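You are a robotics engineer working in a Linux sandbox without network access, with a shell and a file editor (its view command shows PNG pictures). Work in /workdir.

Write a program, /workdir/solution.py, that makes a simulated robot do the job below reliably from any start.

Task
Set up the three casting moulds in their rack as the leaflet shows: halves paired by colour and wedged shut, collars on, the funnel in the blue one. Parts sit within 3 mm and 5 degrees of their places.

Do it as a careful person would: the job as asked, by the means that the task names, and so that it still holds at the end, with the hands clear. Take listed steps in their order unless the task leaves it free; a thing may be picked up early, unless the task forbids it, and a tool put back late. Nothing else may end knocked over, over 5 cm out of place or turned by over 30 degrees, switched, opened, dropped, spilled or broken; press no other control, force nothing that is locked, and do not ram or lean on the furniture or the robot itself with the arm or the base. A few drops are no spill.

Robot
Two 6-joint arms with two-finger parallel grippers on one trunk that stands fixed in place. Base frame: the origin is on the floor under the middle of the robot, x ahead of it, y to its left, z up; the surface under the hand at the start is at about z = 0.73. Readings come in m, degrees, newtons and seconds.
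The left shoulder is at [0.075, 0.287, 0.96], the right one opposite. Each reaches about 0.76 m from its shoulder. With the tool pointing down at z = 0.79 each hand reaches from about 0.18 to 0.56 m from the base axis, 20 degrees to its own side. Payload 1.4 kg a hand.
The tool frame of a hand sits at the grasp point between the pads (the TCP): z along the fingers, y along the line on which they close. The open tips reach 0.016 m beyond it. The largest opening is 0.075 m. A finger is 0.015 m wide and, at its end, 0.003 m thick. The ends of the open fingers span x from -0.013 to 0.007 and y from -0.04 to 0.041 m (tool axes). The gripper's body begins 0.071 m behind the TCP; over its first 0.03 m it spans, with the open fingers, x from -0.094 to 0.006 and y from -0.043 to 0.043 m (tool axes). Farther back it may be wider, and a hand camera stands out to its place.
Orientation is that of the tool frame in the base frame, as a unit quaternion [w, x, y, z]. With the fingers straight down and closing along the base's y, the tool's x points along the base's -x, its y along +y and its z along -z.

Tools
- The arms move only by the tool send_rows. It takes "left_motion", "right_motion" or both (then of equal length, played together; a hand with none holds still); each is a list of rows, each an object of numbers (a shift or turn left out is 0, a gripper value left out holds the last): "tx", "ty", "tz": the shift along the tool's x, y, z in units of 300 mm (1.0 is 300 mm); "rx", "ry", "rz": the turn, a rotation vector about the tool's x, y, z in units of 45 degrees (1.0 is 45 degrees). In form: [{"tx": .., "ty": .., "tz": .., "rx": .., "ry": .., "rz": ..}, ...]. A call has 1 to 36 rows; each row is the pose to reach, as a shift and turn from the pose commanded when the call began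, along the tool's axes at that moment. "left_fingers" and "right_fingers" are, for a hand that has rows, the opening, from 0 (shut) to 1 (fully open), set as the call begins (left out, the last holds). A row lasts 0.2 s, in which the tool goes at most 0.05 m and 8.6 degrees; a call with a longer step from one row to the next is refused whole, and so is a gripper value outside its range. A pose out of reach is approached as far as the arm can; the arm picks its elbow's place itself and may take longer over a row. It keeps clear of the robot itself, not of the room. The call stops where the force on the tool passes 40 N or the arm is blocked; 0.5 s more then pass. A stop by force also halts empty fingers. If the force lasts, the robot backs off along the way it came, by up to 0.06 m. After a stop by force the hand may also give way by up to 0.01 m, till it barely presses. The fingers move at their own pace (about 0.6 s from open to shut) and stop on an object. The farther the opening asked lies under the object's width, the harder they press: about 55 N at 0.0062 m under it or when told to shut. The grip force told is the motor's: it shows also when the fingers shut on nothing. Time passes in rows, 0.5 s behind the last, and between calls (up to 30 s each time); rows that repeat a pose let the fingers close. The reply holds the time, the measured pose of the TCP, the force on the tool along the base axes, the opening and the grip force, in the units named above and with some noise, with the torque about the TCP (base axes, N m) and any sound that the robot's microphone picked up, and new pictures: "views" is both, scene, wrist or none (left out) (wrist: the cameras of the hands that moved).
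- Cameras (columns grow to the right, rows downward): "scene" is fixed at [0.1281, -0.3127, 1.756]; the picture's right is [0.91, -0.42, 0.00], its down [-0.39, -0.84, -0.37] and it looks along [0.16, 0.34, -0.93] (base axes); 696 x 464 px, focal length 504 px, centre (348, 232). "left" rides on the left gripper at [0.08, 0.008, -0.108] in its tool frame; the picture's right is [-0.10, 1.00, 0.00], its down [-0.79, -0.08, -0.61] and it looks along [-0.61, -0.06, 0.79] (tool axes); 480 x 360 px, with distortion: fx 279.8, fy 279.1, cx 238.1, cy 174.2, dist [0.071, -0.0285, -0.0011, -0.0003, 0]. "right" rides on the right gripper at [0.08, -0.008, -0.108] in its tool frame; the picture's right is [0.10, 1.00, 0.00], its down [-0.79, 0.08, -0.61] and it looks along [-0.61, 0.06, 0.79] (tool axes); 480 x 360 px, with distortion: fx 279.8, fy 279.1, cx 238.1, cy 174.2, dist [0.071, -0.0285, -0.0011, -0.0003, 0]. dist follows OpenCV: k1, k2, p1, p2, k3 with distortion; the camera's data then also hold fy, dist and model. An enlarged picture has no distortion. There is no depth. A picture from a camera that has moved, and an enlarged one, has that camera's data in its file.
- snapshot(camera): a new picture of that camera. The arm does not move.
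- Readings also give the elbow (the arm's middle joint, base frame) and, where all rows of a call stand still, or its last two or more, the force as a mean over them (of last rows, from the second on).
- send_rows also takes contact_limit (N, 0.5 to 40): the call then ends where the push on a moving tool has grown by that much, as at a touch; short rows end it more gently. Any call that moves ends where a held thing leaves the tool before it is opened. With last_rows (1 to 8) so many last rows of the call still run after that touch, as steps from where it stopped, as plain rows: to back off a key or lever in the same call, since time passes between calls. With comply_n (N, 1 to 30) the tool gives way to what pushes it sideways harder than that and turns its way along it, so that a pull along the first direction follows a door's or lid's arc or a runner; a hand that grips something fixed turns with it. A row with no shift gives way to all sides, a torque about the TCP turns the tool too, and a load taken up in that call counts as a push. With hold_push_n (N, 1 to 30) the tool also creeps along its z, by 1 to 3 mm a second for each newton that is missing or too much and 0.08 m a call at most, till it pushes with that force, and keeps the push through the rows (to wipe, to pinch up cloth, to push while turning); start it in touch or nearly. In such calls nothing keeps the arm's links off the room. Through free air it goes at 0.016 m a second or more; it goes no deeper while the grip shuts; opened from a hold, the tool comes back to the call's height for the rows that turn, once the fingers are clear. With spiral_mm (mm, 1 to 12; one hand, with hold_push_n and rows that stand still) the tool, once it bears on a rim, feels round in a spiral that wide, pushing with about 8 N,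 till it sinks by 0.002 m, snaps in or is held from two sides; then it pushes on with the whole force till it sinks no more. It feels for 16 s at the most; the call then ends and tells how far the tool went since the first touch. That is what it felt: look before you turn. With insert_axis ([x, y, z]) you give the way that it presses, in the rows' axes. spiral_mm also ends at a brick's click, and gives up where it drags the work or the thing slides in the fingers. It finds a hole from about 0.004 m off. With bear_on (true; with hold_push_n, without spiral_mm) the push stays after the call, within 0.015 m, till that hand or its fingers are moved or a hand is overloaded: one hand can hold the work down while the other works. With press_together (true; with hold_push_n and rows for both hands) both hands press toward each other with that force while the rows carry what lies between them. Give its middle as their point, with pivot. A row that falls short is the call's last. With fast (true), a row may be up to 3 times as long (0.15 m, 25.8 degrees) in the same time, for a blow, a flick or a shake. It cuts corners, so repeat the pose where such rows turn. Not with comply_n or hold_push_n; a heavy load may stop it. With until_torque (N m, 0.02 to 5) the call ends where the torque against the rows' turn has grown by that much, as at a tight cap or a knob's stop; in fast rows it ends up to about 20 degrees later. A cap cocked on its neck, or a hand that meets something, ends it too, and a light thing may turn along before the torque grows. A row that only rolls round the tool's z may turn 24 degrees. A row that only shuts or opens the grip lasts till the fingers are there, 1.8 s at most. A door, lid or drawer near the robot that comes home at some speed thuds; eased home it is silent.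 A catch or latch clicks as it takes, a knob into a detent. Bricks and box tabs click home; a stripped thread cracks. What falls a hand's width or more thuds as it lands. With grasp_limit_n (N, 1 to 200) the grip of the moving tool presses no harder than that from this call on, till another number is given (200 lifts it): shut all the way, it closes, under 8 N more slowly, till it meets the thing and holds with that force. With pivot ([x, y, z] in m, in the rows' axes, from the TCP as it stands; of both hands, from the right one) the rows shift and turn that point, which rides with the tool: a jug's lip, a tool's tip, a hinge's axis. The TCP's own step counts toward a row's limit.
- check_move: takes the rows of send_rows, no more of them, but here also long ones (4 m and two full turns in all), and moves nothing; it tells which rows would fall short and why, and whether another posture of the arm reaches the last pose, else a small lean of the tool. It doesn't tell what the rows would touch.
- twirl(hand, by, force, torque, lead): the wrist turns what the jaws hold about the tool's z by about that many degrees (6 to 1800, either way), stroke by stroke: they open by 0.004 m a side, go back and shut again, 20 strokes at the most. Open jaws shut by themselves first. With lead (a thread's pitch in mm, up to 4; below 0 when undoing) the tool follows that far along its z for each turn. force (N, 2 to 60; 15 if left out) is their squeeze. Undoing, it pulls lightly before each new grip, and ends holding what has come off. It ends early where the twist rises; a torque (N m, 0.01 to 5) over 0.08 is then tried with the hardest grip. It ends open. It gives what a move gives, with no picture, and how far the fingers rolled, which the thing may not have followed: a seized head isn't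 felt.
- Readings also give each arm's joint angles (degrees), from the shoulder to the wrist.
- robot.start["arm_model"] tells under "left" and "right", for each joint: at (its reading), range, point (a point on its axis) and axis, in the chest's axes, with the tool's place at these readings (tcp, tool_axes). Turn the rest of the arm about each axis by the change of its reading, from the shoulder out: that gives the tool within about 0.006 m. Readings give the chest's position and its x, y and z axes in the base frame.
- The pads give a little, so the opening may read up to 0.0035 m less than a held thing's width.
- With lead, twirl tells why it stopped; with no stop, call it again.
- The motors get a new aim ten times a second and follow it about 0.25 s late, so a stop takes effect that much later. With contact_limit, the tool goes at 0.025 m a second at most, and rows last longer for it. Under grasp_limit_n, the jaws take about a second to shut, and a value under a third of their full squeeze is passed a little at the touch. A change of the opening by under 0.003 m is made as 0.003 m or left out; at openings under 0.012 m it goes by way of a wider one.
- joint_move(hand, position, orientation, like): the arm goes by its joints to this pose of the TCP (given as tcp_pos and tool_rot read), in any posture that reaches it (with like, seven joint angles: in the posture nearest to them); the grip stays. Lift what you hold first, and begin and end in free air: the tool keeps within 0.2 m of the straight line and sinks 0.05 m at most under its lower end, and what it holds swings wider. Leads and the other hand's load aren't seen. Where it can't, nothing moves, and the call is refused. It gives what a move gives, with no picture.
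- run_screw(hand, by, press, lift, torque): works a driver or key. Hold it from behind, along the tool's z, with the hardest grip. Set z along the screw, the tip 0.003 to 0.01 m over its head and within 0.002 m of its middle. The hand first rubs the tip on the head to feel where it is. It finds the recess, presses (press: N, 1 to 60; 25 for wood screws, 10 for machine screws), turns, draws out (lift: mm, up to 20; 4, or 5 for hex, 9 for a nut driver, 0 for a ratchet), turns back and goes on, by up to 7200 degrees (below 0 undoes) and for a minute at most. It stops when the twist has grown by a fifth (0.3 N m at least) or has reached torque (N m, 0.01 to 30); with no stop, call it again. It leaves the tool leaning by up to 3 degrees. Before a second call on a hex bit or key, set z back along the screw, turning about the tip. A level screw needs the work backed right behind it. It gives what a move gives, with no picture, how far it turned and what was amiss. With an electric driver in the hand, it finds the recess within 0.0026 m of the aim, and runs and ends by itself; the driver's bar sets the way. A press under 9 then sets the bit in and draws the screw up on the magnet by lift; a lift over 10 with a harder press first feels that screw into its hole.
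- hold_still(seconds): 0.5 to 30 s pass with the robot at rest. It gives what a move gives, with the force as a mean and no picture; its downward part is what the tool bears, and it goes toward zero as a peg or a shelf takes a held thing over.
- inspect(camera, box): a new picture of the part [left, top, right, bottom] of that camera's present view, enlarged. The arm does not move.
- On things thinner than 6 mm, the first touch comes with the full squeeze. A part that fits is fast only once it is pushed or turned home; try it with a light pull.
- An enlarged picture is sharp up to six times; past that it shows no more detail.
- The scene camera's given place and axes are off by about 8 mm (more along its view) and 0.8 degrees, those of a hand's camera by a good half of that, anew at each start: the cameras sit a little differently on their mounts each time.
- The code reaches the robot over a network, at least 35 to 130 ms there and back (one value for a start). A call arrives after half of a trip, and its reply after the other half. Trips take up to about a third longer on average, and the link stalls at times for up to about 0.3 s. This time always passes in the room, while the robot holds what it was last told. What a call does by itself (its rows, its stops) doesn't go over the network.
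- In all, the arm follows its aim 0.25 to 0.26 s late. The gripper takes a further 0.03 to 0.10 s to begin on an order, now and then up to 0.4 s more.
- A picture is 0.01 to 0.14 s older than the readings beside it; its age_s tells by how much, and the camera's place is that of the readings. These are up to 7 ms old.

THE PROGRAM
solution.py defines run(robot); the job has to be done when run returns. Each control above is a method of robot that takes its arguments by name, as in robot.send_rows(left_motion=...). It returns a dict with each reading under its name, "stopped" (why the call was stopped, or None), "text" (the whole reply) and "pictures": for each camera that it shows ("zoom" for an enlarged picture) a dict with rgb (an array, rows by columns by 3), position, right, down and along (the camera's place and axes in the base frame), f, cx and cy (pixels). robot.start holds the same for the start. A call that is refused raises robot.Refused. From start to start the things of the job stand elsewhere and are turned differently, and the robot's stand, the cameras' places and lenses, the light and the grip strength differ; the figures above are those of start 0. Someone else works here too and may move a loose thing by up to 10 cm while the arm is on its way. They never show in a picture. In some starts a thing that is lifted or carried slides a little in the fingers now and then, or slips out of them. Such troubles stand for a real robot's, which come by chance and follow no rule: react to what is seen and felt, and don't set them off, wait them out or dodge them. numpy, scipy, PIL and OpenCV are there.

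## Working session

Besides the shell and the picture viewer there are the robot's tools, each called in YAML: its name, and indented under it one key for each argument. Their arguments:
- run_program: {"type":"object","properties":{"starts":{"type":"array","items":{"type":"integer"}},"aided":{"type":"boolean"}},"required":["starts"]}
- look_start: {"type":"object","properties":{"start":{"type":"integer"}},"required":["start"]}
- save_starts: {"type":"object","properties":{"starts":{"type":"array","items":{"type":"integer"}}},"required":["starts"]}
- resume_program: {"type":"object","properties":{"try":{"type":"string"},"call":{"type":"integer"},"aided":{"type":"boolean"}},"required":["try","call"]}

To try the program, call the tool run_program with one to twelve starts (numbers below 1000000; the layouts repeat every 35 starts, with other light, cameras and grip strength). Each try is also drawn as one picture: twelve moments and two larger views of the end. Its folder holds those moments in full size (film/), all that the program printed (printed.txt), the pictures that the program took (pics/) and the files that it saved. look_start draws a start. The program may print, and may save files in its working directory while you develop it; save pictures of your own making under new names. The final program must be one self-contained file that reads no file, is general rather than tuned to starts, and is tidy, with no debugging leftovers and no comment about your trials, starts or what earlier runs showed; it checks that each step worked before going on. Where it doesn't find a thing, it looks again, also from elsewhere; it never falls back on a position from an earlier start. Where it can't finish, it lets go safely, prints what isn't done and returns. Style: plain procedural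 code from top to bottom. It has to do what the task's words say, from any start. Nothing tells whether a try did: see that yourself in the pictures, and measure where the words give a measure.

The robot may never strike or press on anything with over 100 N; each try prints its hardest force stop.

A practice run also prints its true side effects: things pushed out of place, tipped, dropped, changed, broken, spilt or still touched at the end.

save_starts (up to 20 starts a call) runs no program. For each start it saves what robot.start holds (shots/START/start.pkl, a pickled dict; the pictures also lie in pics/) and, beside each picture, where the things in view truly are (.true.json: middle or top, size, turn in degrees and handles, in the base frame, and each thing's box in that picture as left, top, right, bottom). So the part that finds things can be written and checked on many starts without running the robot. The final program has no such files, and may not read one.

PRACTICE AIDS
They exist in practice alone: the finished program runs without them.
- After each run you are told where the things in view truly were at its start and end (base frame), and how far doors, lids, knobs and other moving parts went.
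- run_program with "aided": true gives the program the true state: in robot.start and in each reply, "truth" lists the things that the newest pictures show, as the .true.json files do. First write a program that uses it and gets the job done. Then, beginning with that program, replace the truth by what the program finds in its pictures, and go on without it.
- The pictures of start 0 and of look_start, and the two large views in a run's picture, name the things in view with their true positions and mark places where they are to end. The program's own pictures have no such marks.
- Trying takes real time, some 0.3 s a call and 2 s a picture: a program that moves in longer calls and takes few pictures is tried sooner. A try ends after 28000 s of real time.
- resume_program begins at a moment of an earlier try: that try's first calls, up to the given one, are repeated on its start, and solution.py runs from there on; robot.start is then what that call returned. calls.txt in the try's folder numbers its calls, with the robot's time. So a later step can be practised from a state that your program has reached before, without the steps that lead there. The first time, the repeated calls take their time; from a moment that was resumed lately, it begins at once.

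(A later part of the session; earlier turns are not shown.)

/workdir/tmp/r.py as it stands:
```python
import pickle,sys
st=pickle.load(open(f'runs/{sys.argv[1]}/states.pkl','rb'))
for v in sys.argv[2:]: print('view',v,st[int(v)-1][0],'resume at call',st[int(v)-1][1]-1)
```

```bash
cd /workdir && cat src/p2_*.py; cat dev/hooks.py dev/main.py; cat tmp/ed.py
```

```text
# ---------------------------------------------------------------- shapes
# A shape has points on its edges, to be matched with pictures, and convex solids, which hide
# things and must not be hit.  An edge point is a row: place, direction, the normals of the
# faces on its left and right, their colours, and whether it shows in outline only.

PLAIN, WHITE, STRIPE, BLUE, GREEN, YELLOW, BROWN, RED, WOOD, DARK = range(10)
COLOUR_NAMES = {BLUE: "blue", GREEN: "green", YELLOW: "yellow"}
SLOTS = {BLUE: 0.1, GREEN: 0.0, YELLOW: -0.1}
BOARD = (-0.209, 0.121, -0.42, 0.42)
COUNTS = {"half": 6, "wedge": 3, "collar": 3, "funnel": 1}
TABLE_Z, FLOOR_Z, RIB_Z, MOULD_Z = -0.012, 0.020, 0.032, 0.105
BACK_X, JOINT_X, FRONT_X, HOLDER_X = 0.0345, 0.0065, -0.0215, -0.1593
RING = (-0.119, -0.365, 0.0)


def edge(start, end, left, right, colours, step, outline=False):
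    start, end = np.asarray(start, float), np.asarray(end, float)
    count = max(1, int(length(end - start) / step))
    points = start + np.outer((np.arange(count) + 1) / (count + 1), end - start)
    return np.c_[points, np.tile(np.r_[unit(end - start), left, right, colours, outline], (count, 1))]


def moved_edges(pose, edges):
    vectors = edges[:, :12].reshape(-1, 4, 3) @ pose[:3, :3].T
    vectors[:, 0] += pose[:3, 3]
    return np.c_[vectors.reshape(-1, 12), edges[:, 12:]]


def profile_sides(profile):
    """Start, end, outward normal and previous normal of each side of an anticlockwise x-z profile."""
    corners = np.array([(x, 0.0, z) for x, z in profile])
    ends = np.roll(corners, -1, 0)
    normals = unit(np.cross((0, 1, 0), ends - corners))
    return zip(corners, ends, normals, np.roll(normals, 1, 0))


def prism_edges(profile, near, far, colour, step):
    y, both, edges = np.array([0.0, 1, 0]), (colour, colour), []
    for start, end, normal, previous in profile_sides(profile):
        edges += [edge(start + near * y, start + far * y, normal, previous, both, step),
                  edge(start + near * y, end + near * y, -y, normal, both, step),
                  edge(end + far * y, start + far * y, y, normal, both, step)]
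    return np.vstack(edges)


def lathe_edges(profile, colour):
    rings, lines = [], []
    for start, end, normal, previous in profile_sides(profile):
        if normal @ previous < 0.9:
            rings.append(np.r_[start, 0, 1, 0, normal, previous, colour, colour, 0])
        if normal[0] > 0.3:
            left, right = turn("z", (-5, 5))[:, :3, :3] @ normal
            lines.append(edge(start, end, left, right, (colour, colour), 0.003, True))
    return np.vstack([moved_edges(pose, np.vstack(rings + lines)) for pose in turn("z", np.arange(0, 360, 10))])


def patch_edges(pose, half_x, half_y, colours, step=0.004):
    corners = [(-half_x, -half_y, 0), (half_x, -half_y, 0), (half_x, half_y, 0), (-half_x, half_y, 0)]
    sides = [edge(corners[i - 1], corners[i], (0, 0, 1), (0, 0, 1), colours, step) for i in range(4)]
    return moved_edges(pose, np.vstack(sides))


def solid(corners):
    corners = np.array(corners, float)
    middle = (corners.min(0) + corners.max(0)) / 2
    planes = np.unique(ConvexHull(corners).equations.round(7) + 0.0, axis=0)
    return SimpleNamespace(corners=corners, planes=planes, middle=middle, radius=length(corners - middle).max())


def moved_solid(pose, body):
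    return SimpleNamespace(corners=transform(pose, body.corners), planes=body.planes @ inverse(pose),
                           middle=place_of(pose, body.middle), radius=body.radius)


def rectangle(x0, x1, z0, z1):
    return [(x0, z0), (x1, z0), (x1, z1), (x0, z1)]


def prism(profile, near, far):
    return solid([(x, y, z) for x, z in profile for y in (near, far)])


def lathe(profile):
    return solid([(r * np.cos(a), r * np.sin(a), z) for r, z in profile for a in np.arange(12) * np.pi / 6])


def shape(edges, solids, rests=(), twins=(), axial=False):
    """rests are the turns in which it lies on a level surface, twins the moves after which it looks
    nearly the same; axial shapes are round about z."""
    corners = np.vstack([body.corners for body in solids])
    middle = (corners.min(0) + corners.max(0)) / 2
    rests = [rest @ shift(*-middle) for rest in rests]
    rests = [shift(z=-transform(rest, corners)[:, 2].min()) @ rest for rest in rests]
    return SimpleNamespace(edges=np.vstack(edges), solids=solids, corners=corners, middle=middle, rests=rests,
                           twins=[np.eye(4), *twins], axial=axial)


def half_shape():
    """A mould half stands on its origin with its cavity towards x."""
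    profile = rectangle(-0.014, 0.014, 0, 0.085)
    block = prism_edges(profile, -0.029, 0.029, WHITE, 0.004)
    block = block[length(block[:, :3] - (0.014, 0, 0.085)) > 0.0145]
    rim = np.array([[0.013, 0, 0.085, 0, 1, 0, -1, 0, 0.1, 0, 0, 1, WHITE, WHITE, 0]])
    notch = [moved_edges(shift(0.014) @ turn("z", angle), rim) for angle in range(105, 256, 15)]
    top = patch_edges(shift(-0.009, 0, 0.085), 0.004, 0.027, (STRIPE, PLAIN))
    back = patch_edges(shift(-0.014, 0, 0.076) @ turn("y", -90), 0.007, 0.027, (STRIPE, PLAIN))
    rests = [*turn("y", (0, 90, -90)), *turn("x", (90, -90))]
    twins = [shift(z=0.0425) @ turn(axis, 180) @ shift(z=-0.0425) for axis in "xyz"]
    return shape([block, top, back] + notch, [prism(profile, -0.029, 0.029)], rests, twins)


def wedge_shape():
    """A wedge stands on its thin end, its flat face through the origin and towards x."""
    profile = [(-0.007, 0), (0, 0), (0, 0.07), (-0.018, 0.07)]
    rests = [*turn("y", (0, -81, 90, -55, 55)), *turn("x", (90, -90))]
    bisector = shift(-0.00625, 0, 0.035) @ turn("y", -4.465)
    twin = bisector @ turn("z", 180) @ inverse(bisector)
    return shape([prism_edges(profile, -0.02, 0.02, BROWN, 0.003)], [prism(profile, -0.02, 0.02)], rests, [twin])


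def collar_shape():
    profile = [(0.0075, 0), (0.0118, 0), (0.0118, 0.008), (0.0195, 0.008), (0.0195, 0.026), (0.012, 0.026)]
    edges = lathe_edges(profile, WHITE)
    edges = edges[np.hypot(edges[:, 0], edges[:, 1]) > 0.01]
    return shape([edges], [lathe(profile[1:3]), lathe(profile[3:5])], turn("y", (0, 90, 180)), axial=True)


def funnel_shape():
    profile = [(0.004, 0), (0.0067, 0), (0.0067, 0.02), (0.016, 0.02), (0.016, 0.023), (0.0075, 0.023),
               (0.028, 0.048), (0.028, 0.06), (0.025, 0.06), (0.025, 0.049), (0.004, 0.024)]
    edges = lathe_edges(profile, RED)
    inner = (edges[:, 2] > 0.0235) & (edges[:, 2] < 0.055) & (edges[:, 14] == 0) & (np.hypot(edges[:, 0], edges[:, 1]) < 0.027)
    solids = [lathe(profile[1:3]), lathe(profile[3:5]), lathe(profile[5:8])]
    return shape([edges[~inner]], solids, turn("y", (0, 66, 180)), axial=True)


def bench_shape():
    """The rack on its board, with the rails that hold the wedges and the ring that holds the funnel."""
    front = [(-0.056, FLOOR_Z), (-0.0295, FLOOR_Z), (-0.0355, 0.062), (-0.056, 0.062)]
    trough = [(-0.056, 0), (0.056, 0), (0.056, 0.07), (BACK_X, 0.07), (BACK_X, FLOOR_Z)] + front[1:]
    board = rectangle(*BOARD[:2], TABLE_Z, 0)
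    edges = [prism_edges(trough, -0.155, 0.155, WOOD, 0.008), prism_edges(board, *BOARD[2:], WOOD, 0.02)]
    solids = [prism(part, -0.155, 0.155) for part in
              (rectangle(-0.056, 0.056, 0, FLOOR_Z), rectangle(BACK_X, 0.056, FLOOR_Z, 0.07), front)]
    for colour, y in SLOTS.items():
        edges += [patch_edges(shift(-0.047, y, 0.062), 0.007, 0.025, (colour, PLAIN)),
                  patch_edges(shift(-0.056, y, 0.0415) @ turn("y", -90), 0.0105, 0.025, (colour, PLAIN))]
        for near in (y + 0.0305, y - 0.0375):
            ribs = prism_edges(rectangle(-0.025, 0.034, FLOOR_Z, RIB_Z), near, near + 0.007, PLAIN, 0.007)
            edges.append(ribs[(ribs[:, 2] > RIB_Z - 1e-4) & (abs(ribs[:, 3]) > 0.9)])
    for x in (-0.171, -0.153):
        rail = rectangle(x, x + 0.0054, 0, 0.024)
        edges.append(prism_edges(rail, -0.11, 0.11, PLAIN, 0.02))
        solids.append(prism(rail, -0.11, 0.11))
    segment = solid([(r * np.cos(a), r * np.sin(a), z) for r in (0.01, 0.02) for a in np.radians((0, 30, 60)) for z in (0, 0.021)])
    ring = [moved_solid(shift(*RING) @ pose, segment) for pose in turn("z", np.arange(0, 360, 60))]
    return shape(edges, solids + ring + [prism(board, *BOARD[2:])])


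def leaflet_shape():
    """The leaflet leans back from its lower edge, which lies on the origin."""
    sheet = patch_edges(turn("y", -60) @ shift(0.15), 0.15, 0.21, (WHITE, PLAIN), 0.008)
    return shape([sheet], [prism([(-0.002, 0), (0.19, 0), (0.155, 0.265), (0.15, 0.265)], -0.21, 0.21)])


# Sections of a finger: z in the tool frame, the x of its two edges, and its thickness.
FINGER = np.array([(0.0153, 0.0018, 0.006, 0.0022), (0.0103, -0.0077, 0.0064, 0.003), (0.0008, -0.0157, 0.0071, 0.0042),
                   (-0.0092, -0.0225, 0.0079, 0.005), (-0.0212, -0.0301, 0.0089, 0.0073), (-0.0322, -0.0372, 0.0097, 0.0113),
                   (-0.0412, -0.058, 0.0104, 0.0141), (-0.06, -0.095, 0.012, 0.026)])


def finger_outline():
    """The open fingers as the hand's own camera sees them."""
    edges, facing = [], (0.6, 0, -0.8)
    for side in (1, -1):
        inner = [(back, side * OPEN / 2, z) for z, back, _, _ in FINGER[5::-1]]
        outer = [(front, side * (OPEN / 2 + thick), z) for z, _, front, thick in FINGER[:7]]
        line = np.array(inner + outer)[::side]
        edges += [edge(a, b, facing, facing, (DARK, PLAIN), length(b - a) / 4.5) for a, b in zip(line, line[1:])]
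    edges = np.vstack(edges)
    return SimpleNamespace(edges=edges, solids=[], corners=edges[:, :3], middle=np.zeros(3))


def hand_solids(opening):
    """What hides the view from a hand's camera, in the tool frame."""
    solids = [prism(rectangle(-0.095, 0.01, -0.1, -0.067), -0.07, 0.07)]
    for side in (1, -1):
        for sections in (FINGER[:5], FINGER[4:]):
            solids.append(solid([(x + np.sign(x) * 0.001, side * (opening / 2 + y), z + 0.001) for z, back, front, thick in sections
                                 for x in (back - 0.002, front) for y in (-0.0005, thick + 0.001)]))
    return solids


def hand_balls(opening):
    """Balls (x, y, z, radius) in the tool frame that fill the fingers, the gripper and its camera."""
    balls = []
    for z in (0.0145, 0.009, 0.002, -0.006, -0.015, -0.026, -0.039, -0.053):
        back, front, thick = (np.interp(-z, -FINGER[:, 0], FINGER[:, i]) for i in (1, 2, 3))
        radius = max(thick / 2, 0.0015)
        for x in np.linspace(back + radius - 0.002, front - radius, 2 + int((front - back) / (0.008 + thick))):
            balls += [(x, side * (opening / 2 + radius), z, radius) for side in (1, -1)]
    wide = max(0.03, opening / 2 + 0.012)
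    balls += [(x, y, -0.077, 0.018) for x in (-0.083, -0.043, -0.003) for y in (-wide, 0, wide)]
    balls += [(-0.05, 0, z, 0.044) for z in (-0.11, -0.14, -0.17)]
    balls += [(x, 0, -0.125, 0.018) for x in (0.005, 0.03, 0.055)]
    balls += [(0.09 + x, y, -0.119 + z, 0.012) for x, z in ((0.012, 0), (-0.012, 0), (0, 0.012), (0, -0.012)) for y in (-0.014, 0.014)]
    return np.array(balls)


SHAPES = {"half": half_shape(), "wedge": wedge_shape(), "collar": collar_shape(), "funnel": funnel_shape(),
          "bench": bench_shape(), "leaflet": leaflet_shape()}
FORE_BALLS = np.array([(0, 0, 0, 0.055)] + [(x, 0, 0.06, 0.045) for x in (0.06, 0.12, 0.18, 0.245)])
WRIST_BALLS = np.array([(0.04, 0, 0, 0.045), (0.074, 0, 0.03, 0.04)])
TRUNK = [prism(rectangle(-0.09, 0.163, 0.6, 0.865), -0.433, 0.433), prism(rectangle(-0.09, 0.15, 0.865, 0.893), -0.42, 0.42),
         prism(rectangle(-0.09, -0.02, 0.893, 1.9), -0.04, 0.04)]
TRUNK += [moved_solid(shift(0.065, y), lathe([(0.06, 0.893), (0.06, 1.01)])) for y in (-0.3, 0.3)]
TABLE = prism(rectangle(-0.6, 0.6, -0.1, TABLE_Z), -0.9, 0.9)
LOOSE_ZONE = prism(rectangle(-0.22, 0.25, -0.1, 0.085), -0.5, 0.5)
LEAFLET_ZONE = prism([(0.12, -0.1), (0.5, -0.1), (0.5, 0.26), (0.25, 0.26), (0.12, 0.02)], -0.45, 0.45)


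# ---- development hooks
import pickle as _pickle, time as _time
np.set_printoptions(precision=4,suppress=True,linewidth=200)
class _Log:
    def __init__(s,robot):
        s.r=robot;s.start=robot.start;s.Refused=robot.Refused;s.log=[];s.truth=robot.start.get('truth');s.note(None,{},robot.start)
    def note(s,name,k,r):
        m={x:v for x,v in r.items() if x not in ('pictures','text')}
        m['pictures']={c:{x:v for x,v in p.items() if x!='rgb'} for c,p in (r.get('pictures') or {}).items()}
        if r.get('truth'): s.truth=r['truth']
        s.log.append((name,{x:v for x,v in k.items() if 'motion' not in x},m,dict(getattr(S,'aim',{}))))
    def __getattr__(s,name):
        def f(**k):
            r=getattr(s.r,name)(**k);s.note(name,k,r)
            if r.get('stopped') or 'out of reach' in r.get('text',''): print('  !!',len(s.log)-1,r.get('stopped'),[l for l in r['text'].split('\n') if 'reach' in l or 'stop' in l])
            return r
        return f
    def save(s): _pickle.dump(s.log,open('log.pkl','wb'))
def _true_things(truth,z0=.742):
    out=[]
    for t in truth:
        n=t['name'];c=np.array(t['centre'],float)
        kind='half' if 'half' in n else 'wedge' if 'wedge' in n else 'collar' if 'collar' in n else 'funnel' if 'funnel' in n else 'bench' if 'rack' in n else 'leaflet' if 'leaflet' in n else None
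        if kind is None: continue
        T=shift(*c)@turn('z',t['yaw']+90)
        T={'half':T@turn('z',180)@shift(-.0015,0,-.0425),'wedge':T@shift(.009,0,-.035),'collar':T@shift(z=-.013),'funnel':T@shift(z=-.03),'bench':T@shift(z=-.035),'leaflet':T@shift(-.095,0,-.133)}[kind]
        col={'b':BLUE,'g':GREEN,'y':YELLOW}[n[0]] if kind=='half' else None
        out.append(SimpleNamespace(kind=kind,pose=T,colour=col,centre=c,tilt=t['tilt'],yaw=t['yaw']))
    return out

def _p(*a): print('[%d v%d]'%(len(S.robot.log)-1,S.views),*a) if hasattr(S,'robot') else None
def _f(v,k=1e3): return '('+' '.join('%.1f'%(x*k) for x in v)+')'
_RES=[]
def _note(kind,hand,tool):
    e=change_between(tool,tool_now(hand),(0,0,0));_RES.append((kind,e,joints_now(hand)-joints_for(hand,tool)))
def _tracked(view,part,fit,seen): pass
def _held(view,fit): S.heldfit=fit
def _pick(move,back,seen,change,gap): _p('  pick',back,'seen %.2f'%move.part.fit.score if seen else 'UNSEEN',_f(change[3:]),'%.1fdeg'%np.degrees(length(change[:3])),'gap %.1f'%(gap*1e3))
def _gripped(move): _p('  grip %.1f of %.1f, %.0fN'%(S.opening[move.hand]*1e3,move.width*1e3,S.reply[move.hand+'_grasp_force']),'res',_f(_RES[-1][1][3:]))
def _lined(step,angle,x,y,z): _p('  lined %.1fdeg'%angle,_f((x,y,z)),'res',_f(_RES[-1][1][3:]),'held %.2f n%d'%(S.heldfit.score,S.heldfit.count),'bench' if S.last_view[S.held.hand].bench is not None else 'NOBENCH')
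def _lowered(step,angle,x,y,z): _p('  lowered %.1fdeg'%angle,_f((x,y,z)),'res',_f(_RES[-1][1][3:]),'F',S.reply[S.held.hand+'_ft_force'],'held %.2f'%S.heldfit.score)
def _pushed(hand,step,move): _p('  pushed res',_f(_RES[-1][1][3:]),'F',S.reply[hand+'_ft_force'])
def _pressed(hand,spot,depth): _p('  pressed',depth,'res',_f(_RES[-1][1][3:]),'F',S.reply[hand+'_ft_force'])
def _move(step,m):
    if m.legs is not None: return _p(step.name,'DRAG cost ',m.hand,_f(m.legs[0]),_f(m.legs[1]))
    _p(step.name,COLOUR_NAMES[step.colour],m.hand,'final' if m.final else 'VIA '+_f(m.end[:3,3]),'cost %.1f'%m.cost,'from',_f(m.start[:3,3]),'w%.0f'%(m.width*1e3)+'~'*(not np.allclose(m.entry,m.grasp)),'tilt %.0f>%.0f'%tuple(np.degrees(np.arccos(np.clip(-(p@m.grasp)[2,2],-1,1))) for p in (m.start,m.end)))
def _surveyed(): _p('surveyed',len(S.parts),'parts',[k for k in COUNTS if not is_complete(k)],'leaflet',S.leaflet and S.leaflet.sure,'mount',S.mount_support)

import copy as _copy
_STATES=[];_look=look
def look(hand,picture=None):
    if hasattr(S,'robot'): _STATES.append((hand,len(S.robot.log),_pickle.dumps({k:v for k,v in vars(S).items() if k not in('robot','last_view','finger_mask','reply')})))
    return _look(hand,picture)
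def _truth_near(p):
    th=_true_things(S.robot.truth or [])
    if th and not hasattr(S,'B'):
        B=[t for l in S.robot.log for t in _true_things(l[2].get('truth') or []) if t.kind=='bench']
        if B: S.B=B[0].pose
    c=place_of(on_bench(p.pose),SHAPES[p.kind].middle);th=[t for t in th if t.kind==p.kind]
    if not th: return None
    t=min(th,key=lambda t:length(place_of(inverse(S.B),t.centre)-c));return inverse(S.B)@t.pose,t.tilt
def _done(step,error,unsure):
    p=step.part;e=change_between(step.pose,same_turn(p,on_bench(p.pose),step.pose),SHAPES[p.kind].middle);t=_truth_near(p)
    _p('  CHECK',step.name,COLOUR_NAMES[step.colour][0],_f(e[3:]),_f(e[:3],57.3),'e%.2f u%.2f'%(error.max(),unsure.max()),'s%.2f n%d'%(p.fit.score,p.fit.count) if p.seen_in==S.views else 'UNSEEN m%d'%p.misses,*(('TRUE',_f(change_between(step.pose,t[0],SHAPES[p.kind].middle)[3:]),t[1]) if t else ()))
_run=run
class _Abort(BaseException): pass
def run(robot):
    import traceback,builtins
    global print
    R=_Log(robot);out=open('dbg.txt','w');short=[]
    def print(*a):
        builtins.print(*a,file=out,flush=True)
        if not str(a[0]).startswith(('[','  !!')): short.append(' '.join(map(str,a))[:110])
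        if not stop and (len(short)>7 or getattr(S,'views',0)>380): stop.append(1);raise _Abort
    stop=[]
    try: _run(R)
    except _Abort: short.append('ABORT')
    except Exception: stop.append(1);print(traceback.format_exc());short.append(traceback.format_exc()[-300:])
    finally:
        stop.append(1);R.save();_pickle.dump(_STATES,open('states.pkl','wb'));_pickle.dump(_RES,open('res.pkl','wb'));print('cpu %.0f views %d troubles %d'%(_time.process_time(),S.views,len(short)-1))
        builtins.print('\n'.join(short[-3:]))
def sub(f,a,b,n=1):
    f='/workdir/src/'+{'1':'p1_frames','2':'p2_shapes','3':'p3_vision','4':'p4_motion','5':'p5_seeing','6':'p6_planning','7':'p7_handling'}[str(f)]+'.py'
    s=open(f).read();assert s.count(a)>=1,(f,a);open(f,'w').write(s.replace(a,b) if n==0 else s.replace(a,b,n))
def fn(f,name,new):
    """replace the top-level function name"""
    import re
    f='/workdir/src/'+{'1':'p1_frames','2':'p2_shapes','3':'p3_vision','4':'p4_motion','5':'p5_seeing','6':'p6_planning','7':'p7_handling'}[str(f)]+'.py'
    s=open(f).read();i=s.index('\ndef '+name+'(')+1;m=re.search(r'\n\n\n(?=\S)',s[i:]);j=i+m.start() if m else len(s.rstrip('\n'))
    open(f,'w').write(s[:i]+new.strip('\n')+s[j:] if new else s[:i]+s[j:].lstrip('\n'))
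```

```bash
cd /workdir && ls runs | tail -30; cat tmp/j1.py; grep -n -v CHECK runs/022_start26/dbg.txt | tail -60
```

```text
013_start0
014_start0
014_start2
015_start0
015_start2
016_start0
016_start1
016_start10
016_start4
016_start6
016_start8
017_start0
018_start0
019_start6
020_start6
021_start1
021_start14
021_start16
021_start23
021_start24
021_start8
022_start10
022_start17
022_start18
022_start25
022_start26
022_start28
022_start34
022_start6
023_start26
exec(open('/workdir/tmp/v1.py').read().replace("'v1' in","'zz' in"))
log=pickle.load(open(f'runs/{sys.argv[1]}/log.pkl','rb'));h=sys.argv[2]
np.set_printoptions(precision=1,suppress=True)
for i in range(int(sys.argv[3]),int(sys.argv[4])):
    n,k,m,_=log[i];aim=log[i+1][3]
    if 'left_tcp_pos' in m:
        q=np.delete(m[h+'_joint angles'],2)
        print(i,'t%.1f'%m['time_s'],'aim',aim[h],'read-aim',q-aim[h],_f(np.array(m[h+'_tcp_pos'])-tool_at(h,aim[h])[:3,3]),'F',m[h+'_ft_force'],'T',m[h+'_torque'],'o%.0f'%(1e3*m[h+'_opening']))
28:[163 v62] back half green left final cost 0.8 from (-160.4 -177.7 1.6) w58 tilt 35>36
29:[166 v63]   pick 0.035 seen 0.82 (1.0 -1.2 3.7) 1.2deg gap 24.9
30:[168 v64]   pick 0.0 seen 0.87 (2.0 -2.3 4.1) 1.5deg gap 24.1
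31:[171 v64]   grip 57.8 of 58.0, 34N res (-0.3 -0.6 0.0)
32:[179 v67]   lined 1.4deg (2.5 1.2 -0.4) res (-2.2 1.2 2.2) held 0.65 n109 bench
33:[181 v68]   lined 0.2deg (0.6 0.6 -1.0) res (-1.0 -0.1 0.3) held 0.65 n110 bench
34:[184 v69]   lowered 0.5deg (4.8 0.8 -2.0) res (-0.2 0.4 0.2) F [-4.9, 3.0, -0.2] held 0.62
35:[185 v69]   pushed res (0.3 0.1 1.1) F [-9.2, 6.0, -1.0]
36:[186 v69]   pushed res (0.1 -0.1 2.2) F [-8.1, 4.7, -0.5]
38:[191 v70] back half yellow right final cost 0.9 from (56.2 -256.2 1.6) w58 tilt 24>24
39:[194 v71]   pick 0.035 seen 0.86 (0.7 2.7 -0.4) 0.4deg gap 29.4
40:[196 v72]   pick 0.0 seen 0.85 (0.4 3.8 -0.3) 0.3deg gap 29.0
41:[199 v72]   grip 57.8 of 58.0, 34N res (-1.2 -0.8 -1.9)
42:[207 v75]   lined 0.4deg (0.7 -0.2 0.1) res (-1.3 0.0 0.4) held 0.84 n117 bench
43:[209 v76]   lowered 0.7deg (3.3 -0.4 -3.5) res (0.3 0.3 1.5) F [-1.7, -1.2, 0.7] held 0.77
44:[210 v76]   pushed res (-0.2 -0.5 1.2) F [-2.4, 0.2, -0.9]
45:[211 v76]   pushed res (0.1 -0.5 2.9) F [-3.8, -0.6, -0.2]
47:[216 v77] front half blue right VIA (-130.0 -180.0 0.0) cost 4.2 from (63.5 -360.9 1.9) w58 tilt 0>0
48:[218 v78]   pick 0.035 seen 0.82 (1.9 0.1 -0.8) 0.4deg gap 30.0
49:[220 v79]   pick 0.0 seen 0.76 (1.7 1.4 -0.2) 0.6deg gap 29.9
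50:[223 v79]   grip 57.8 of 58.0, 36N res (-0.1 0.1 -0.7)
51:[231 v82]   lined 0.2deg (1.3 -2.7 -0.5) res (0.9 1.5 0.7) held 0.79 n125 bench
52:[234 v83]   lowered 0.6deg (1.8 -4.0 -0.3) res (0.5 0.7 3.4) F [0.2, 0.2, 1.6] held 0.79
53:[239 v84] front half blue left final cost 1.2 from (-131.4 -178.3 1.2) w58 tilt 41>42
54:[242 v85]   pick 0.035 seen 0.81 (1.5 -0.9 2.9) 0.7deg gap 26.4
55:[244 v86]   pick 0.0 seen 0.83 (1.2 -1.1 2.4) 1.0deg gap 26.1
56:[247 v86]   grip 57.8 of 58.0, 35N res (-2.0 2.3 -1.0)
57:[255 v89]   lined 1.0deg (3.6 1.4 -2.9) res (-2.2 -0.1 1.8) held 0.79 n72 bench
58:[257 v90]   lined 0.6deg (3.7 -0.6 -0.8) res (-1.2 2.4 0.9) held 0.81 n71 bench
59:[259 v91]   lined 0.3deg (2.6 0.8 0.3) res (-2.5 1.7 -0.8) held 0.80 n70 bench
60:[261 v92]   lined 0.3deg (1.2 0.4 1.1) res (-0.6 0.0 -0.5) held 0.79 n70 bench
61:[263 v93]   lowered 0.5deg (6.7 0.6 -1.7) res (0.2 -0.1 0.1) F [4.6, -1.1, 0.4] held 0.80
62:[264 v93]   pushed res (-0.8 -0.2 0.7) F [-6.7, 3.2, -1.5]
63:[265 v93]   pushed res (-0.5 0.3 2.9) F [-6.7, 3.0, -0.6]
65:[270 v94] front half green left VIA (-160.0 240.0 0.0) cost 16.1 from (87.3 309.7 -1.3) w28~ tilt 72>72
66:[272 v95]   pick 0.035 seen 0.68 (1.7 -0.6 -2.6) 0.1deg gap 4.9
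67:[274 v96]   pick 0.0 seen 0.73 (1.5 -0.4 -2.4) 0.4deg gap 4.9
68:[277 v96]   grip 0.0 of 28.0, 0N res (-2.5 -0.6 -11.7)
69:front half of the green mould: the fingers did not close on the half as planned
70:front half of the green mould: no way to take a half
71:[291 v101] front half green left VIA (-160.0 240.0 0.0) cost 15.9 from (85.7 310.9 -0.5) w28~ tilt 72>72
72:[293 v102]   pick 0.035 seen 0.60 (1.1 -2.2 -2.8) 0.3deg gap 5.3
73:[295 v103]   pick 0.0 seen 0.81 (2.4 -2.8 -3.4) 0.6deg gap 4.8
74:[298 v103]   grip 0.0 of 28.0, 45N res (-2.1 1.6 -8.9)
75:front half of the green mould: the fingers did not close on the half as planned
76:[302 v103] front half green left VIA (-160.0 240.0 0.0) cost 16.7 from (88.4 310.7 -1.4) w28~ tilt 72>72
77:front half of the green mould: the left arm does not reach there
78:[308 v104] front half green left VIA (-160.0 240.0 0.0) cost 17.2 from (89.2 310.2 -1.5) w28~ tilt 72>72
79:[310 v105]   pick 0.035 seen 0.69 (1.3 0.3 -1.6) 0.3deg gap 5.7
80:[312 v106]   pick 0.0 seen 0.75 (1.1 -0.1 -2.3) 0.4deg gap 4.8
81:[315 v106]   grip 0.0 of 28.0, 41N res (-3.2 1.1 -8.4)
82:front half of the green mould: the fingers did not close on the half as planned
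83:front half of the green mould: no way to take a half
84:[323 v108] front half green left VIA (-160.0 240.0 0.0) cost 15.9 from (85.6 309.5 -0.3) w28~ tilt 72>72
85:[325 v109]   pick 0.035 seen 0.70 (2.8 -2.0 -3.2) 0.3deg gap 4.9
86:[327 v110]   pick 0.0 seen 0.73 (3.1 -2.5 -3.4) 0.3deg gap 4.7
87:[330 v110]   grip 0.0 of 28.0, 45N res (-5.0 1.0 -11.4)
88:front half of the green mould: the fingers did not close on the half as planned
89:front half of the green mould: no way to take a half
90:cpu 141 views 110 troubles 8
```

```bash
cd /workdir && cat tmp/d1.py; python tmp/d1.py 022_start17 022_start25 022_start34 021_start16
```

```text
exec(open('/workdir/tmp/v1.py').read().replace("'v1' in","'zz' in"))
import re
for run in sys.argv[1:]:
    R=Run(run);L=open(f'runs/{run}/dbg.txt').read().split('\n')
    if R.B is None: R.B=shift(.469,.28,.742)
    def lying(i0,step):
        for i in range(i0,len(R.log) if step>0 else 0,step):
            t=[(_f(place_of(inverse(R.B),t.centre)),t.yaw+90-round(heading(R.B))) for t in _true_things(R.log[i][2].get('truth') or []) if t.kind=='wedge' and t.tilt>30]
            if t: return t
    for l in L:
        if 'DRAG' in l:
            i,v=map(int,re.findall(r'\d+',l)[:2]);R.get(v+1)
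            print(run,l[:90],'thick',[p.pose[:2,2].round(1) for p in S.parts if p.kind=='wedge' and not p.step and abs(p.pose[2,2])<.5],lying(i+2,-1),'->',lying(i+10,1),'Fmax',max(R.log[j][2].get('left_ft_force',[0]*3)[2] for j in range(i,i+10)))
022_start17 [366 v120] wedge DRAG cost  left (0.0 0.0 0.0) (0.0 100.0 0.0) thick [array([-0., -1.])] [('(-121.0 55.0 4.0)', 89.0)] -> [('(-121.0 56.0 4.0)', 89.0)] Fmax 21.0
022_start17 [388 v127] wedge DRAG cost  left (0.0 0.0 0.0) (0.0 100.0 0.0) thick [array([-0., -1.])] [('(-121.0 56.0 4.0)', 89.0)] -> [('(-121.0 61.0 4.0)', 89.0)] Fmax 19.3
022_start17 [408 v133] wedge DRAG cost  left (0.0 0.0 0.0) (0.0 120.0 0.0) thick [array([-0., -1.])] [('(-121.0 61.0 4.0)', 89.0)] -> [('(-122.0 67.0 4.0)', 89.0)] Fmax 22.5
022_start17 [428 v139] wedge DRAG cost  left (0.0 0.0 0.0) (0.0 100.0 0.0) thick [array([-0., -1.])] [('(-122.0 67.0 4.0)', 89.0)] -> [('(-122.0 71.0 4.0)', 89.0)] Fmax 20.1
022_start17 [452 v147] wedge DRAG cost  left (10.0 30.0 0.0) (0.0 100.0 0.0) thick [array([-0., -1.])] [('(-122.0 71.0 4.0)', 89.0)] -> [('(-120.0 73.0 4.0)', 89.0)] Fmax 25.2
022_start17 [484 v158] wedge DRAG cost  left (0.0 0.0 0.0) (0.0 100.0 0.0) thick [array([ 0., -1.])] [('(-120.0 73.0 4.0)', 89.0)] -> [('(-121.0 78.0 4.0)', 89.0)] Fmax 23.0
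022_start17 [506 v165] wedge DRAG cost  left (0.0 0.0 0.0) (0.0 100.0 0.0) thick [array([ 0., -1.])] [('(-121.0 78.0 4.0)', 89.0)] -> [('(-122.0 82.0 4.0)', 90.0)] Fmax 22.3
022_start17 [528 v172] wedge DRAG cost  left (10.0 30.0 0.0) (0.0 80.0 0.0) thick [array([-0., -1.])] [('(-122.0 82.0 4.0)', 90.0)] -> [('(-122.0 82.0 4.0)', 90.0)] Fmax 17.8
022_start17 [545 v176] wedge DRAG cost  left (20.0 40.0 0.0) (0.0 80.0 0.0) thick [array([-0., -1.])] [('(-122.0 82.0 4.0)', 90.0)] -> [('(-121.0 82.0 4.0)', 90.0)] Fmax 18.1
022_start17 [568 v183] wedge DRAG cost  left (0.0 0.0 0.0) (0.0 80.0 0.0) thick [array([-0., -1.])] [('(-121.0 82.0 4.0)', 90.0)] -> [('(-122.0 86.0 4.0)', 90.0)] Fmax 20.2
022_start17 [588 v189] wedge DRAG cost  left (0.0 0.0 0.0) (0.0 100.0 0.0) thick [array([ 0., -1.])] [('(-122.0 86.0 4.0)', 90.0)] -> [('(-121.0 92.0 4.0)', 90.0)] Fmax 26.6
022_start17 [608 v195] wedge DRAG cost  left (0.0 0.0 0.0) (0.0 80.0 0.0) thick [array([ 0., -1.])] [('(-121.0 92.0 4.0)', 90.0)] -> [('(-122.0 96.0 4.0)', 90.0)] Fmax 20.9
022_start25 [300 v101] wedge DRAG cost  left (30.0 -30.0 0.0) (0.0 -100.0 0.0) thick [array([1. , 0.2]), array([ 0.1, -1. ])] [('(-102.0 128.0 4.0)', 189.0), ('(-127.0 -64.0 4.0)', 90.0)] -> [('(-102.0 128.0 4.0)', 189.0), ('(-119.0 -135.0 4.0)', 90.0)] Fmax 8.4
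022_start25 [312 v102] wedge DRAG cost  left (30.0 -30.0 0.0) (0.0 -100.0 0.0) thick [array([1. , 0.2]), array([ 0., -1.])] [('(-102.0 128.0 4.0)', 189.0), ('(-119.0 -135.0 4.0)', 90.0)] -> [('(-103.0 128.0 4.0)', 188.0), ('(-119.0 -135.0 4.0)', 90.0)] Fmax 3.6
022_start34 [295 v96] wedge DRAG cost  left (-20.0 20.0 0.0) (-20.0 20.0 0.0) thick [array([-1. ,  0.1])] [('(-129.0 143.0 4.0)', -1.0)] -> [('(-150.0 159.0 4.0)', -1.0)] Fmax 4.9
021_start16 [303 v99] wedge DRAG cost  left (-20.0 120.0 0.0) (-20.0 120.0 0.0) thick [array([1. , 0.1])] [('(-144.0 146.0 4.0)', 188.0)] -> [('(-145.0 169.0 4.0)', 200.0)] Fmax 12.8
021_start16 [325 v106] wedge DRAG cost  left (10.0 90.0 0.0) (60.0 100.0 0.0) thick [array([0.9, 0.3])] [('(-145.0 169.0 4.0)', 200.0)] -> [('(-90.0 258.0 4.0)', 201.0)] Fmax 14.8
021_start16 [340 v109] wedge DRAG cost  left (20.0 20.0 0.0) (40.0 20.0 0.0) thick [array([0.9, 0.4])] [('(-90.0 258.0 4.0)', 201.0)] -> [('(-55.0 274.0 4.0)', 200.0)] Fmax 7.5
021_start16 [377 v120] wedge DRAG cost  left (-20.0 -20.0 0.0) (-20.0 -20.0 0.0) thick [array([1. , 0.1])] [('(-41.0 325.0 9.0)', 7.0)] -> [('(-45.0 320.0 9.0)', 6.0)] Fmax 5.6
021_start16 [397 v126] wedge DRAG cost  left (-20.0 -20.0 0.0) (-20.0 -20.0 0.0) thick [array([1. , 0.1])] [('(-45.0 320.0 9.0)', 6.0)] -> [('(-53.0 313.0 9.0)', 6.0)] Fmax 7.4
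```

```bash
cd /workdir && cat tmp/v1.py; cat tmp/p2.py; cat res.sh; cat dev/resume.py
```

```text
# usage: v1.py run view1 view2 ...   montage of the views with the state after each look drawn in
exec(open('/workdir/dev/lib.py').read())
def get(run,v):
    st=pickle.load(open(f'runs/{run}/states.pkl','rb'));log=pickle.load(open(f'runs/{run}/log.pkl','rb'))
    h,i,s=st[v-1];S.__dict__.clear();S.__dict__.update(pickle.loads(s));S.last_view={};[vars(s).setdefault("firm",False) for s in S.steps]
    n=sum(1 for l in log[:i+1] if h in l[2]['pictures'])
    files=sorted(glob.glob(f'runs/{run}/pics/*_{h}.png'),key=lambda f:int(os.path.basename(f).split('_')[0]))
    pic=dict(log[i][2]['pictures'][h],rgb=np.array(Image.open(files[n-1]).convert('RGB')))
    return h,pic,log[i][2].get('truth')
if __name__=='__main__' and 'v1' in sys.argv[0]:
    run=sys.argv[1];ims=[]
    for v in map(int,sys.argv[2:]):
        h,pic,truth=get(run,v);view=look(h,pic)
        items=[(SHAPES[p.kind],p.fit.pose if p.seen_in==view.number and p is not S.held else p.pose) for p in S.parts]
        ims.append((f'v{v} {h}',overlay(view,items,1)))
    mont(ims,'tmp/a.png',min(3,len(ims)))
class Run:
    def __init__(s,run):
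        s.run=run;s.st=pickle.load(open(f'runs/{run}/states.pkl','rb'));s.log=pickle.load(open(f'runs/{run}/log.pkl','rb'))
        s.files={h:sorted(glob.glob(f'runs/{run}/pics/*_{h}.png'),key=lambda f:int(os.path.basename(f).split('_')[0])) for h in SIDE}
        s.cnt={h:np.cumsum([h in l[2]['pictures'] for l in s.log]) for h in SIDE}
        B=[t for l in s.log for t in _true_things(l[2].get('truth') or []) if t.kind=='bench'];s.B=B[0].pose if B else None
    def get(s,v):
        h,i,x=s.st[v-1];S.__dict__.clear();S.__dict__.update(pickle.loads(x));S.last_view={};[vars(t).setdefault("firm",False) for t in S.steps]
        i=min(i,len(s.log)-1) if v>2 else 0
        if h not in s.log[i][2]['pictures'] or s.cnt[h][i]>len(s.files[h]): return None
        return h,dict(s.log[i][2]['pictures'][h],rgb=np.array(Image.open(s.files[h][s.cnt[h][i]-1]).convert('RGB'))),s.log[i][2].get('truth')
exec(open('dev/lib.py').read())
def layout(s,dyaw=0,hrest=1):
    reset();S.read={h:OVERVIEW for h in SIDE};S.play={h:0 for h in SIDE};th=_true_things(truth_of(s));B=[t for t in th if t.kind=='bench']
    S.bench=B[0] if B else SimpleNamespace(kind='bench',pose=shift(.469,.28,.742));L=[t for t in th if t.kind=='leaflet'];S.leaflet=L[0] if L else SimpleNamespace(kind='leaflet',pose=S.bench.pose@shift(.19,0,TABLE_Z))
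    for t in th:
        if t.kind in COUNTS:
            if t.tilt>5:
                Y=turn('z',t.yaw+90+dyaw);f=SHAPES[t.kind]
                if t.kind=='half': Rr=Y@turn('z',180)@(turn('y',90*hrest) if t.centre[2]<.752 else turn('x',90*hrest))
                else: Rr=Y@turn('y',-t.tilt if t.kind=='wedge' else t.tilt)
                t.pose=shift(*t.centre)@Rr@shift(*-f.middle)
                if t.tilt>60: t.pose=shift(z=(.73 if t.kind=='half' else .742)-transform(t.pose,f.corners)[:,2].min())@t.pose
            t.step=None;t.drags=0;t.misses=0;t.penalties=np.zeros(2*len(GRASPS[t.kind].tools));t.eyes=[0,0];t.merits=np.zeros(1);t.checks=0;t.votes={c:100.*(c==t.colour) for c in SLOTS};S.parts.append(t)
def simulate(verbose=False,upto=None):
    msg='';worst=0
    for step in S.steps:
        if upto and (step.name,step.colour)==upto: return step
        for k in range(5):
            m=choose_move(step)
            if m is None: msg+=' %s%s:'%(step.name[0],COLOUR_NAMES[step.colour][0])+("FAIL" if candidates(step) else "none");break
            if m.legs is not None: msg+=' DRAG%s%s'%(_f(m.legs[0,:2]),_f(m.legs[1,:2]));m.part.pose=shift(*m.legs[1])@m.part.pose;m.part.drags+=1;continue
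            if verbose or not m.final or k or m.cost>2.5: msg+=' %s%s:%s%s%.1f'%(step.name[0],COLOUR_NAMES[step.colour][0],m.hand[0].upper() if m.final else m.hand[0],'' if m.final else '>',m.cost)+("n" if m.width<.03 else "e" if m.width>.06 else "")+("" if np.allclose(m.entry,m.grasp) else "~")+("T" if not m.final and m.end[2,3]>.09 else "")+('' if m.part.kind==step.kind else m.part.kind)
            m.part.pose=S.bench.pose@m.end
            if m.final:
                m.part.pose=S.bench.pose@step.pose;m.part.step=step;step.part=m.part;step.done=True;break
    return msg
if 'p2' in sys.argv[0]:
  for a in sys.argv[1:]:
    a=list(map(int,a.split(',')));layout(*a);t0=time.time();print(*a,'n%d'%len(S.parts),simulate(),'t%.0f'%(time.time()-t0),flush=True)
#!/bin/bash
# usage: res.sh run view : builds a program that carries on from that view's state
cd /workdir
cat > tmp/res_main.py <<F
def _run(robot):
    _restore(robot,'$1',$2);look(_pickle.load(open('/workdir/runs/$1/states.pkl','rb'))[$2-1][0])
    if S.held: free_hands()
    work_through_steps();doubt_steps(np.inf);work_through_steps()
    for hand in SIDE: travel(hand,PARKED)
    print('Not done',[title(s) for s in S.steps if not(s.done and s.good)])
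F
./build.sh dev/resume.py dev/main.py tmp/res_main.py; python tmp/r.py $1 $2
def _restore(robot,run,v):
    """state before look v of an earlier try; resume at the call number printed by tmp/r.py"""
    h,i,x=_pickle.load(open(f'/workdir/runs/{run}/states.pkl','rb'))[v-1]
    S.__dict__.update(_pickle.loads(x));S.robot=robot;S.last_view={};S.finger_mask={};S.views=0
    for k,s in enumerate(S.steps): s.layer=min(k//3,4)
    for p in S.parts:
        p.seen_in=-1;vars(p).setdefault('drags',0)
        if len(p.penalties)!=2*len(GRASPS[p.kind].tools): p.penalties=np.zeros(2*len(GRASPS[p.kind].tools))
    for hand in SIDE:
        pic=robot.snapshot(camera=hand)['pictures'][hand];o=S.opening[hand];S.opening[hand]=OPEN;view=hand_view(hand,pic);S.opening[hand]=o
        S.last_view[hand]=view;S.finger_mask[hand]=outline_mask(view,view.blockers[:-len(TRUNK)],20)
```

```bash
cd /workdir && python tmp/v1.py 022_start17 120 121 122 && python tmp/j1.py 022_start17 left 366 378
```

```text
367 t635.4 aim [  5.9 -13.9 141.8  49.3  89.1  76.1] read-aim [ 0.5  0.3 -0.3 -0.4  0.3  0.5] (2.5 -0.9 -0.4) F [2.6, -0.3, 0.2] T [0.0, -0.01, 0.03] o74
369 t638.7 aim [  5.9 -13.9 141.8  49.3  89.1  76.1] read-aim [ 0.2 -0.1  0.1 -0.4  0.1  0.3] (0.9 -0.4 -0.4) F [1.7, -0.7, -0.5] T [0.02, -0.04, 0.03] o0
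370 t640.3 aim [  6.2   2.1 152.2  23.8  89.5  76.4] read-aim [ 0.2 -0.6 -0.3  0.1 -0.3  0.2] (3.3 -1.7 2.5) F [0.2, 1.5, 3.3] T [-0.01, 0.05, -0.05] o0
371 t642.1 aim [  6.2   4.2 152.9  21.   89.8  76. ] read-aim [ 0.1 -0.4 -0.6  0.4 -0.5  0.1] (3.7 -1.8 2.7) F [0.3, 0.3, 0.9] T [-0.05, 0.02, 0.03] o0
372 t643.9 aim [  6.2   9.4 154.4  14.3  89.6  76.8] read-aim [-0.2 -2.2 -1.2  3.2 -0.8 -0.7] (3.1 -1.8 9.7) F [-4.1, 3.2, 21.0] T [0.06, 0.06, -0.02] o0
373 t649.5 aim [-23.5  10.8 149.2  18.6  89.5  46.8] read-aim [ 0.1 -0.4  0.3 -0.1 -0.1  0.3] (-0.6 -1.4 0.6) F [-0.9, -2.1, 1.0] T [-0.02, -0.02, 0.01] o0
374 t650.3 aim [-23.4  10.4 149.5  18.6  89.4  47. ] read-aim [ 0.2 -0.   0.  -0.1  0.   0.1] (0.3 -0.7 -0.0) F [-0.7, 0.4, -0.3] T [0.0, -0.03, -0.01] o0
375 t651.8 aim [-23.2   3.5 147.3  26.8  89.4  47.2] read-aim [ 0.1  0.6  0.3 -0.1 -0.1  0. ] (-2.6 -1.6 -2.5) F [0.3, 0.4, -1.8] T [0.03, 0.02, -0.01] o0
376 t652.8 aim [-23.2  -3.5 143.5  37.6  89.4  47.1] read-aim [ 0.2  0.6  0.3  0.  -0.1  0.1] (-2.8 -2.0 -2.4) F [-0.6, -0.3, -3.7] T [0.04, -0.06, 0.02] o0
377 t654.8 aim [-23.2  -3.5 143.5  37.6  89.4  47.1] read-aim [ 0.1  0.1  0.2  0.1  0.  -0.1] (-2.1 -1.1 -1.3) F [0.4, 0.7, -1.4] T [-0.01, -0.01, -0.03] o75
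```

View /workdir/tmp/a.png

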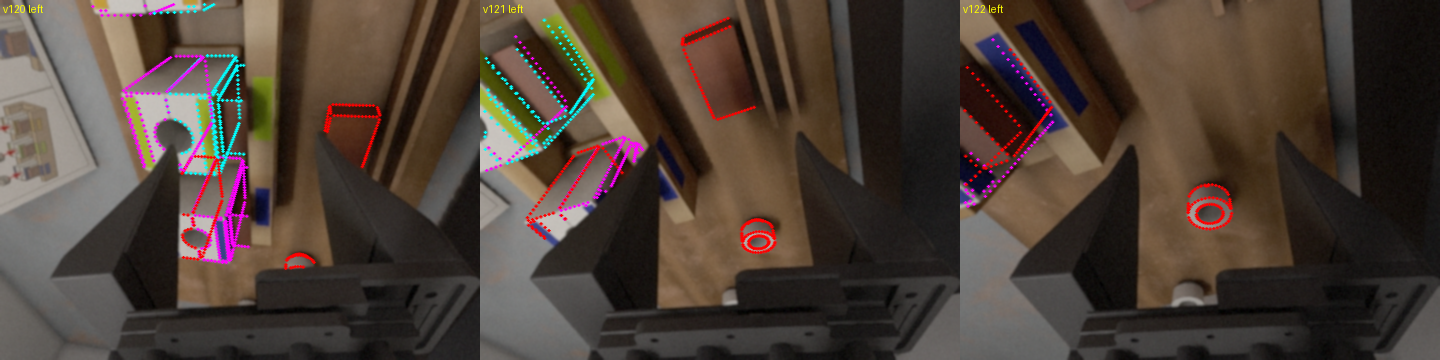

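```bash
cd /workdir && python tmp/j1.py 022_start26 left 270 279; cat solution.py | tail -30; cat runs/023_start26/printed.txt | head -40; cat tmp/r.py
```

```text
271 t518.6 aim [  2.3  55.7  84.  -28.5  68.9  -8.1] read-aim [ 0.1 -1.3  0.5  0.3  0.1 -0.5] (-0.6 -1.0 8.3) F [-1.2, -0.2, 1.7] T [0.01, 0.06, -0.01] o44
273 t521.0 aim [  4.8  72.3  54.6 -16.3  71.4  -7. ] read-aim [-0.2 -1.1  0.8 -0.2 -0.4 -0.7] (0.4 2.5 8.3) F [-11.1, 0.4, 3.0] T [0.01, 0.0, -0.04] o44
275 t522.8 aim [ 5.8 88.8 23.  -1.5 72.6 -6.3] read-aim [-0.1  0.6 -0.7  1.  -0.4 -0.6] (-1.5 1.8 -5.2) F [2.9, 0.6, -0.1] T [-0.01, 0.04, -0.05] o44
276 t525.5 aim [ 5.8 88.8 23.  -1.5 72.6 -6.3] read-aim [-0.1 -0.7 -0.3 -2.3 -0.2 -0.1] (7.4 0.7 19.7) F [-4.2, 0.9, 1.5] T [-0.04, -0.1, -0.03] o0
277 t526.7 aim [ 5.8 88.8 23.  -1.5 72.6 -6.3] read-aim [-0.1 -0.7 -0.3 -2.3 -0.2 -0.1] (7.4 0.7 19.7) F [-2.2, 1.7, 2.0] T [-0.03, -0.11, -0.03] o0
278 t528.3 aim [ 5.8 88.8 23.  -1.5 72.6 -6.3] read-aim [-0.1 -0.7 -0.3 -2.3 -0.2 -0.1] (7.3 0.6 19.7) F [-2.5, 1.4, 2.0] T [-0.03, -0.12, -0.01] o0
import numpy as np
def show(r):
    print(r['time_s'],r['left_tcp_pos'],r['left_joint angles'],r['left_ft_force'],r['left_torque'],r['left_opening'])
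def run(robot):
    show(robot.start)
    show(robot.hold_still(seconds=1.0));robot.snapshot(camera='left')
    robot.inspect(camera='scene',box=[380,0,640,170])
    for o in (0.5,0.42,0.36,0.3,0.15):
        show(robot.send_rows(left_motion=[{}]*3,left_fingers=o,grasp_limit_n=35));robot.snapshot(camera='left')
522.8 [0.7881, 0.182, 0.8026] [5.7, 89.4, 0.0, 22.3, -0.5, 72.2, -6.9] [1.6, 0.7, 0.2] [0.02, 0.06, -0.07] 0.0437
524.3 [0.7858, 0.1822, 0.7921] [5.7, 90.2, 0.0, 22.4, -0.7, 72.2, -6.9] [7.2, -0.2, -1.9] [0.0, 0.09, -0.07] 0.0437
525.8 [0.7857, 0.1826, 0.7928] [5.7, 89.6, 0.0, 23.7, -1.4, 72.5, -6.7] [3.8, -0.1, -1.5] [0.02, 0.03, 0.0] 0.0378
527.2 [0.7859, 0.1827, 0.7929] [5.7, 89.8, 0.0, 23.2, -1.2, 72.5, -6.7] [4.0, 0.3, -1.8] [0.09, 0.04, -0.04] 0.0317
528.7 [0.7863, 0.1826, 0.7931] [5.7, 90.2, 0.0, 22.4, -0.8, 72.5, -6.7] [3.3, -0.6, -0.1] [0.04, -0.04, -0.05] 0.0292
529.9 [0.7864, 0.1825, 0.793] [5.7, 90.4, 0.0, 22.0, -0.5, 72.5, -6.7] [2.6, 0.0, 0.8] [-0.03, -0.02, -0.03] 0.029
531.1 [0.7864, 0.1825, 0.793] [5.7, 90.4, 0.0, 22.0, -0.5, 72.5, -6.7] [2.3, 0.2, -0.2] [0.05, -0.02, -0.01] 0.029
import pickle,sys
st=pickle.load(open(f'runs/{sys.argv[1]}/states.pkl','rb'))
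for v in sys.argv[2:]: print('view',v,st[int(v)-1][0],'resume at call',st[int(v)-1][1]-1)
```

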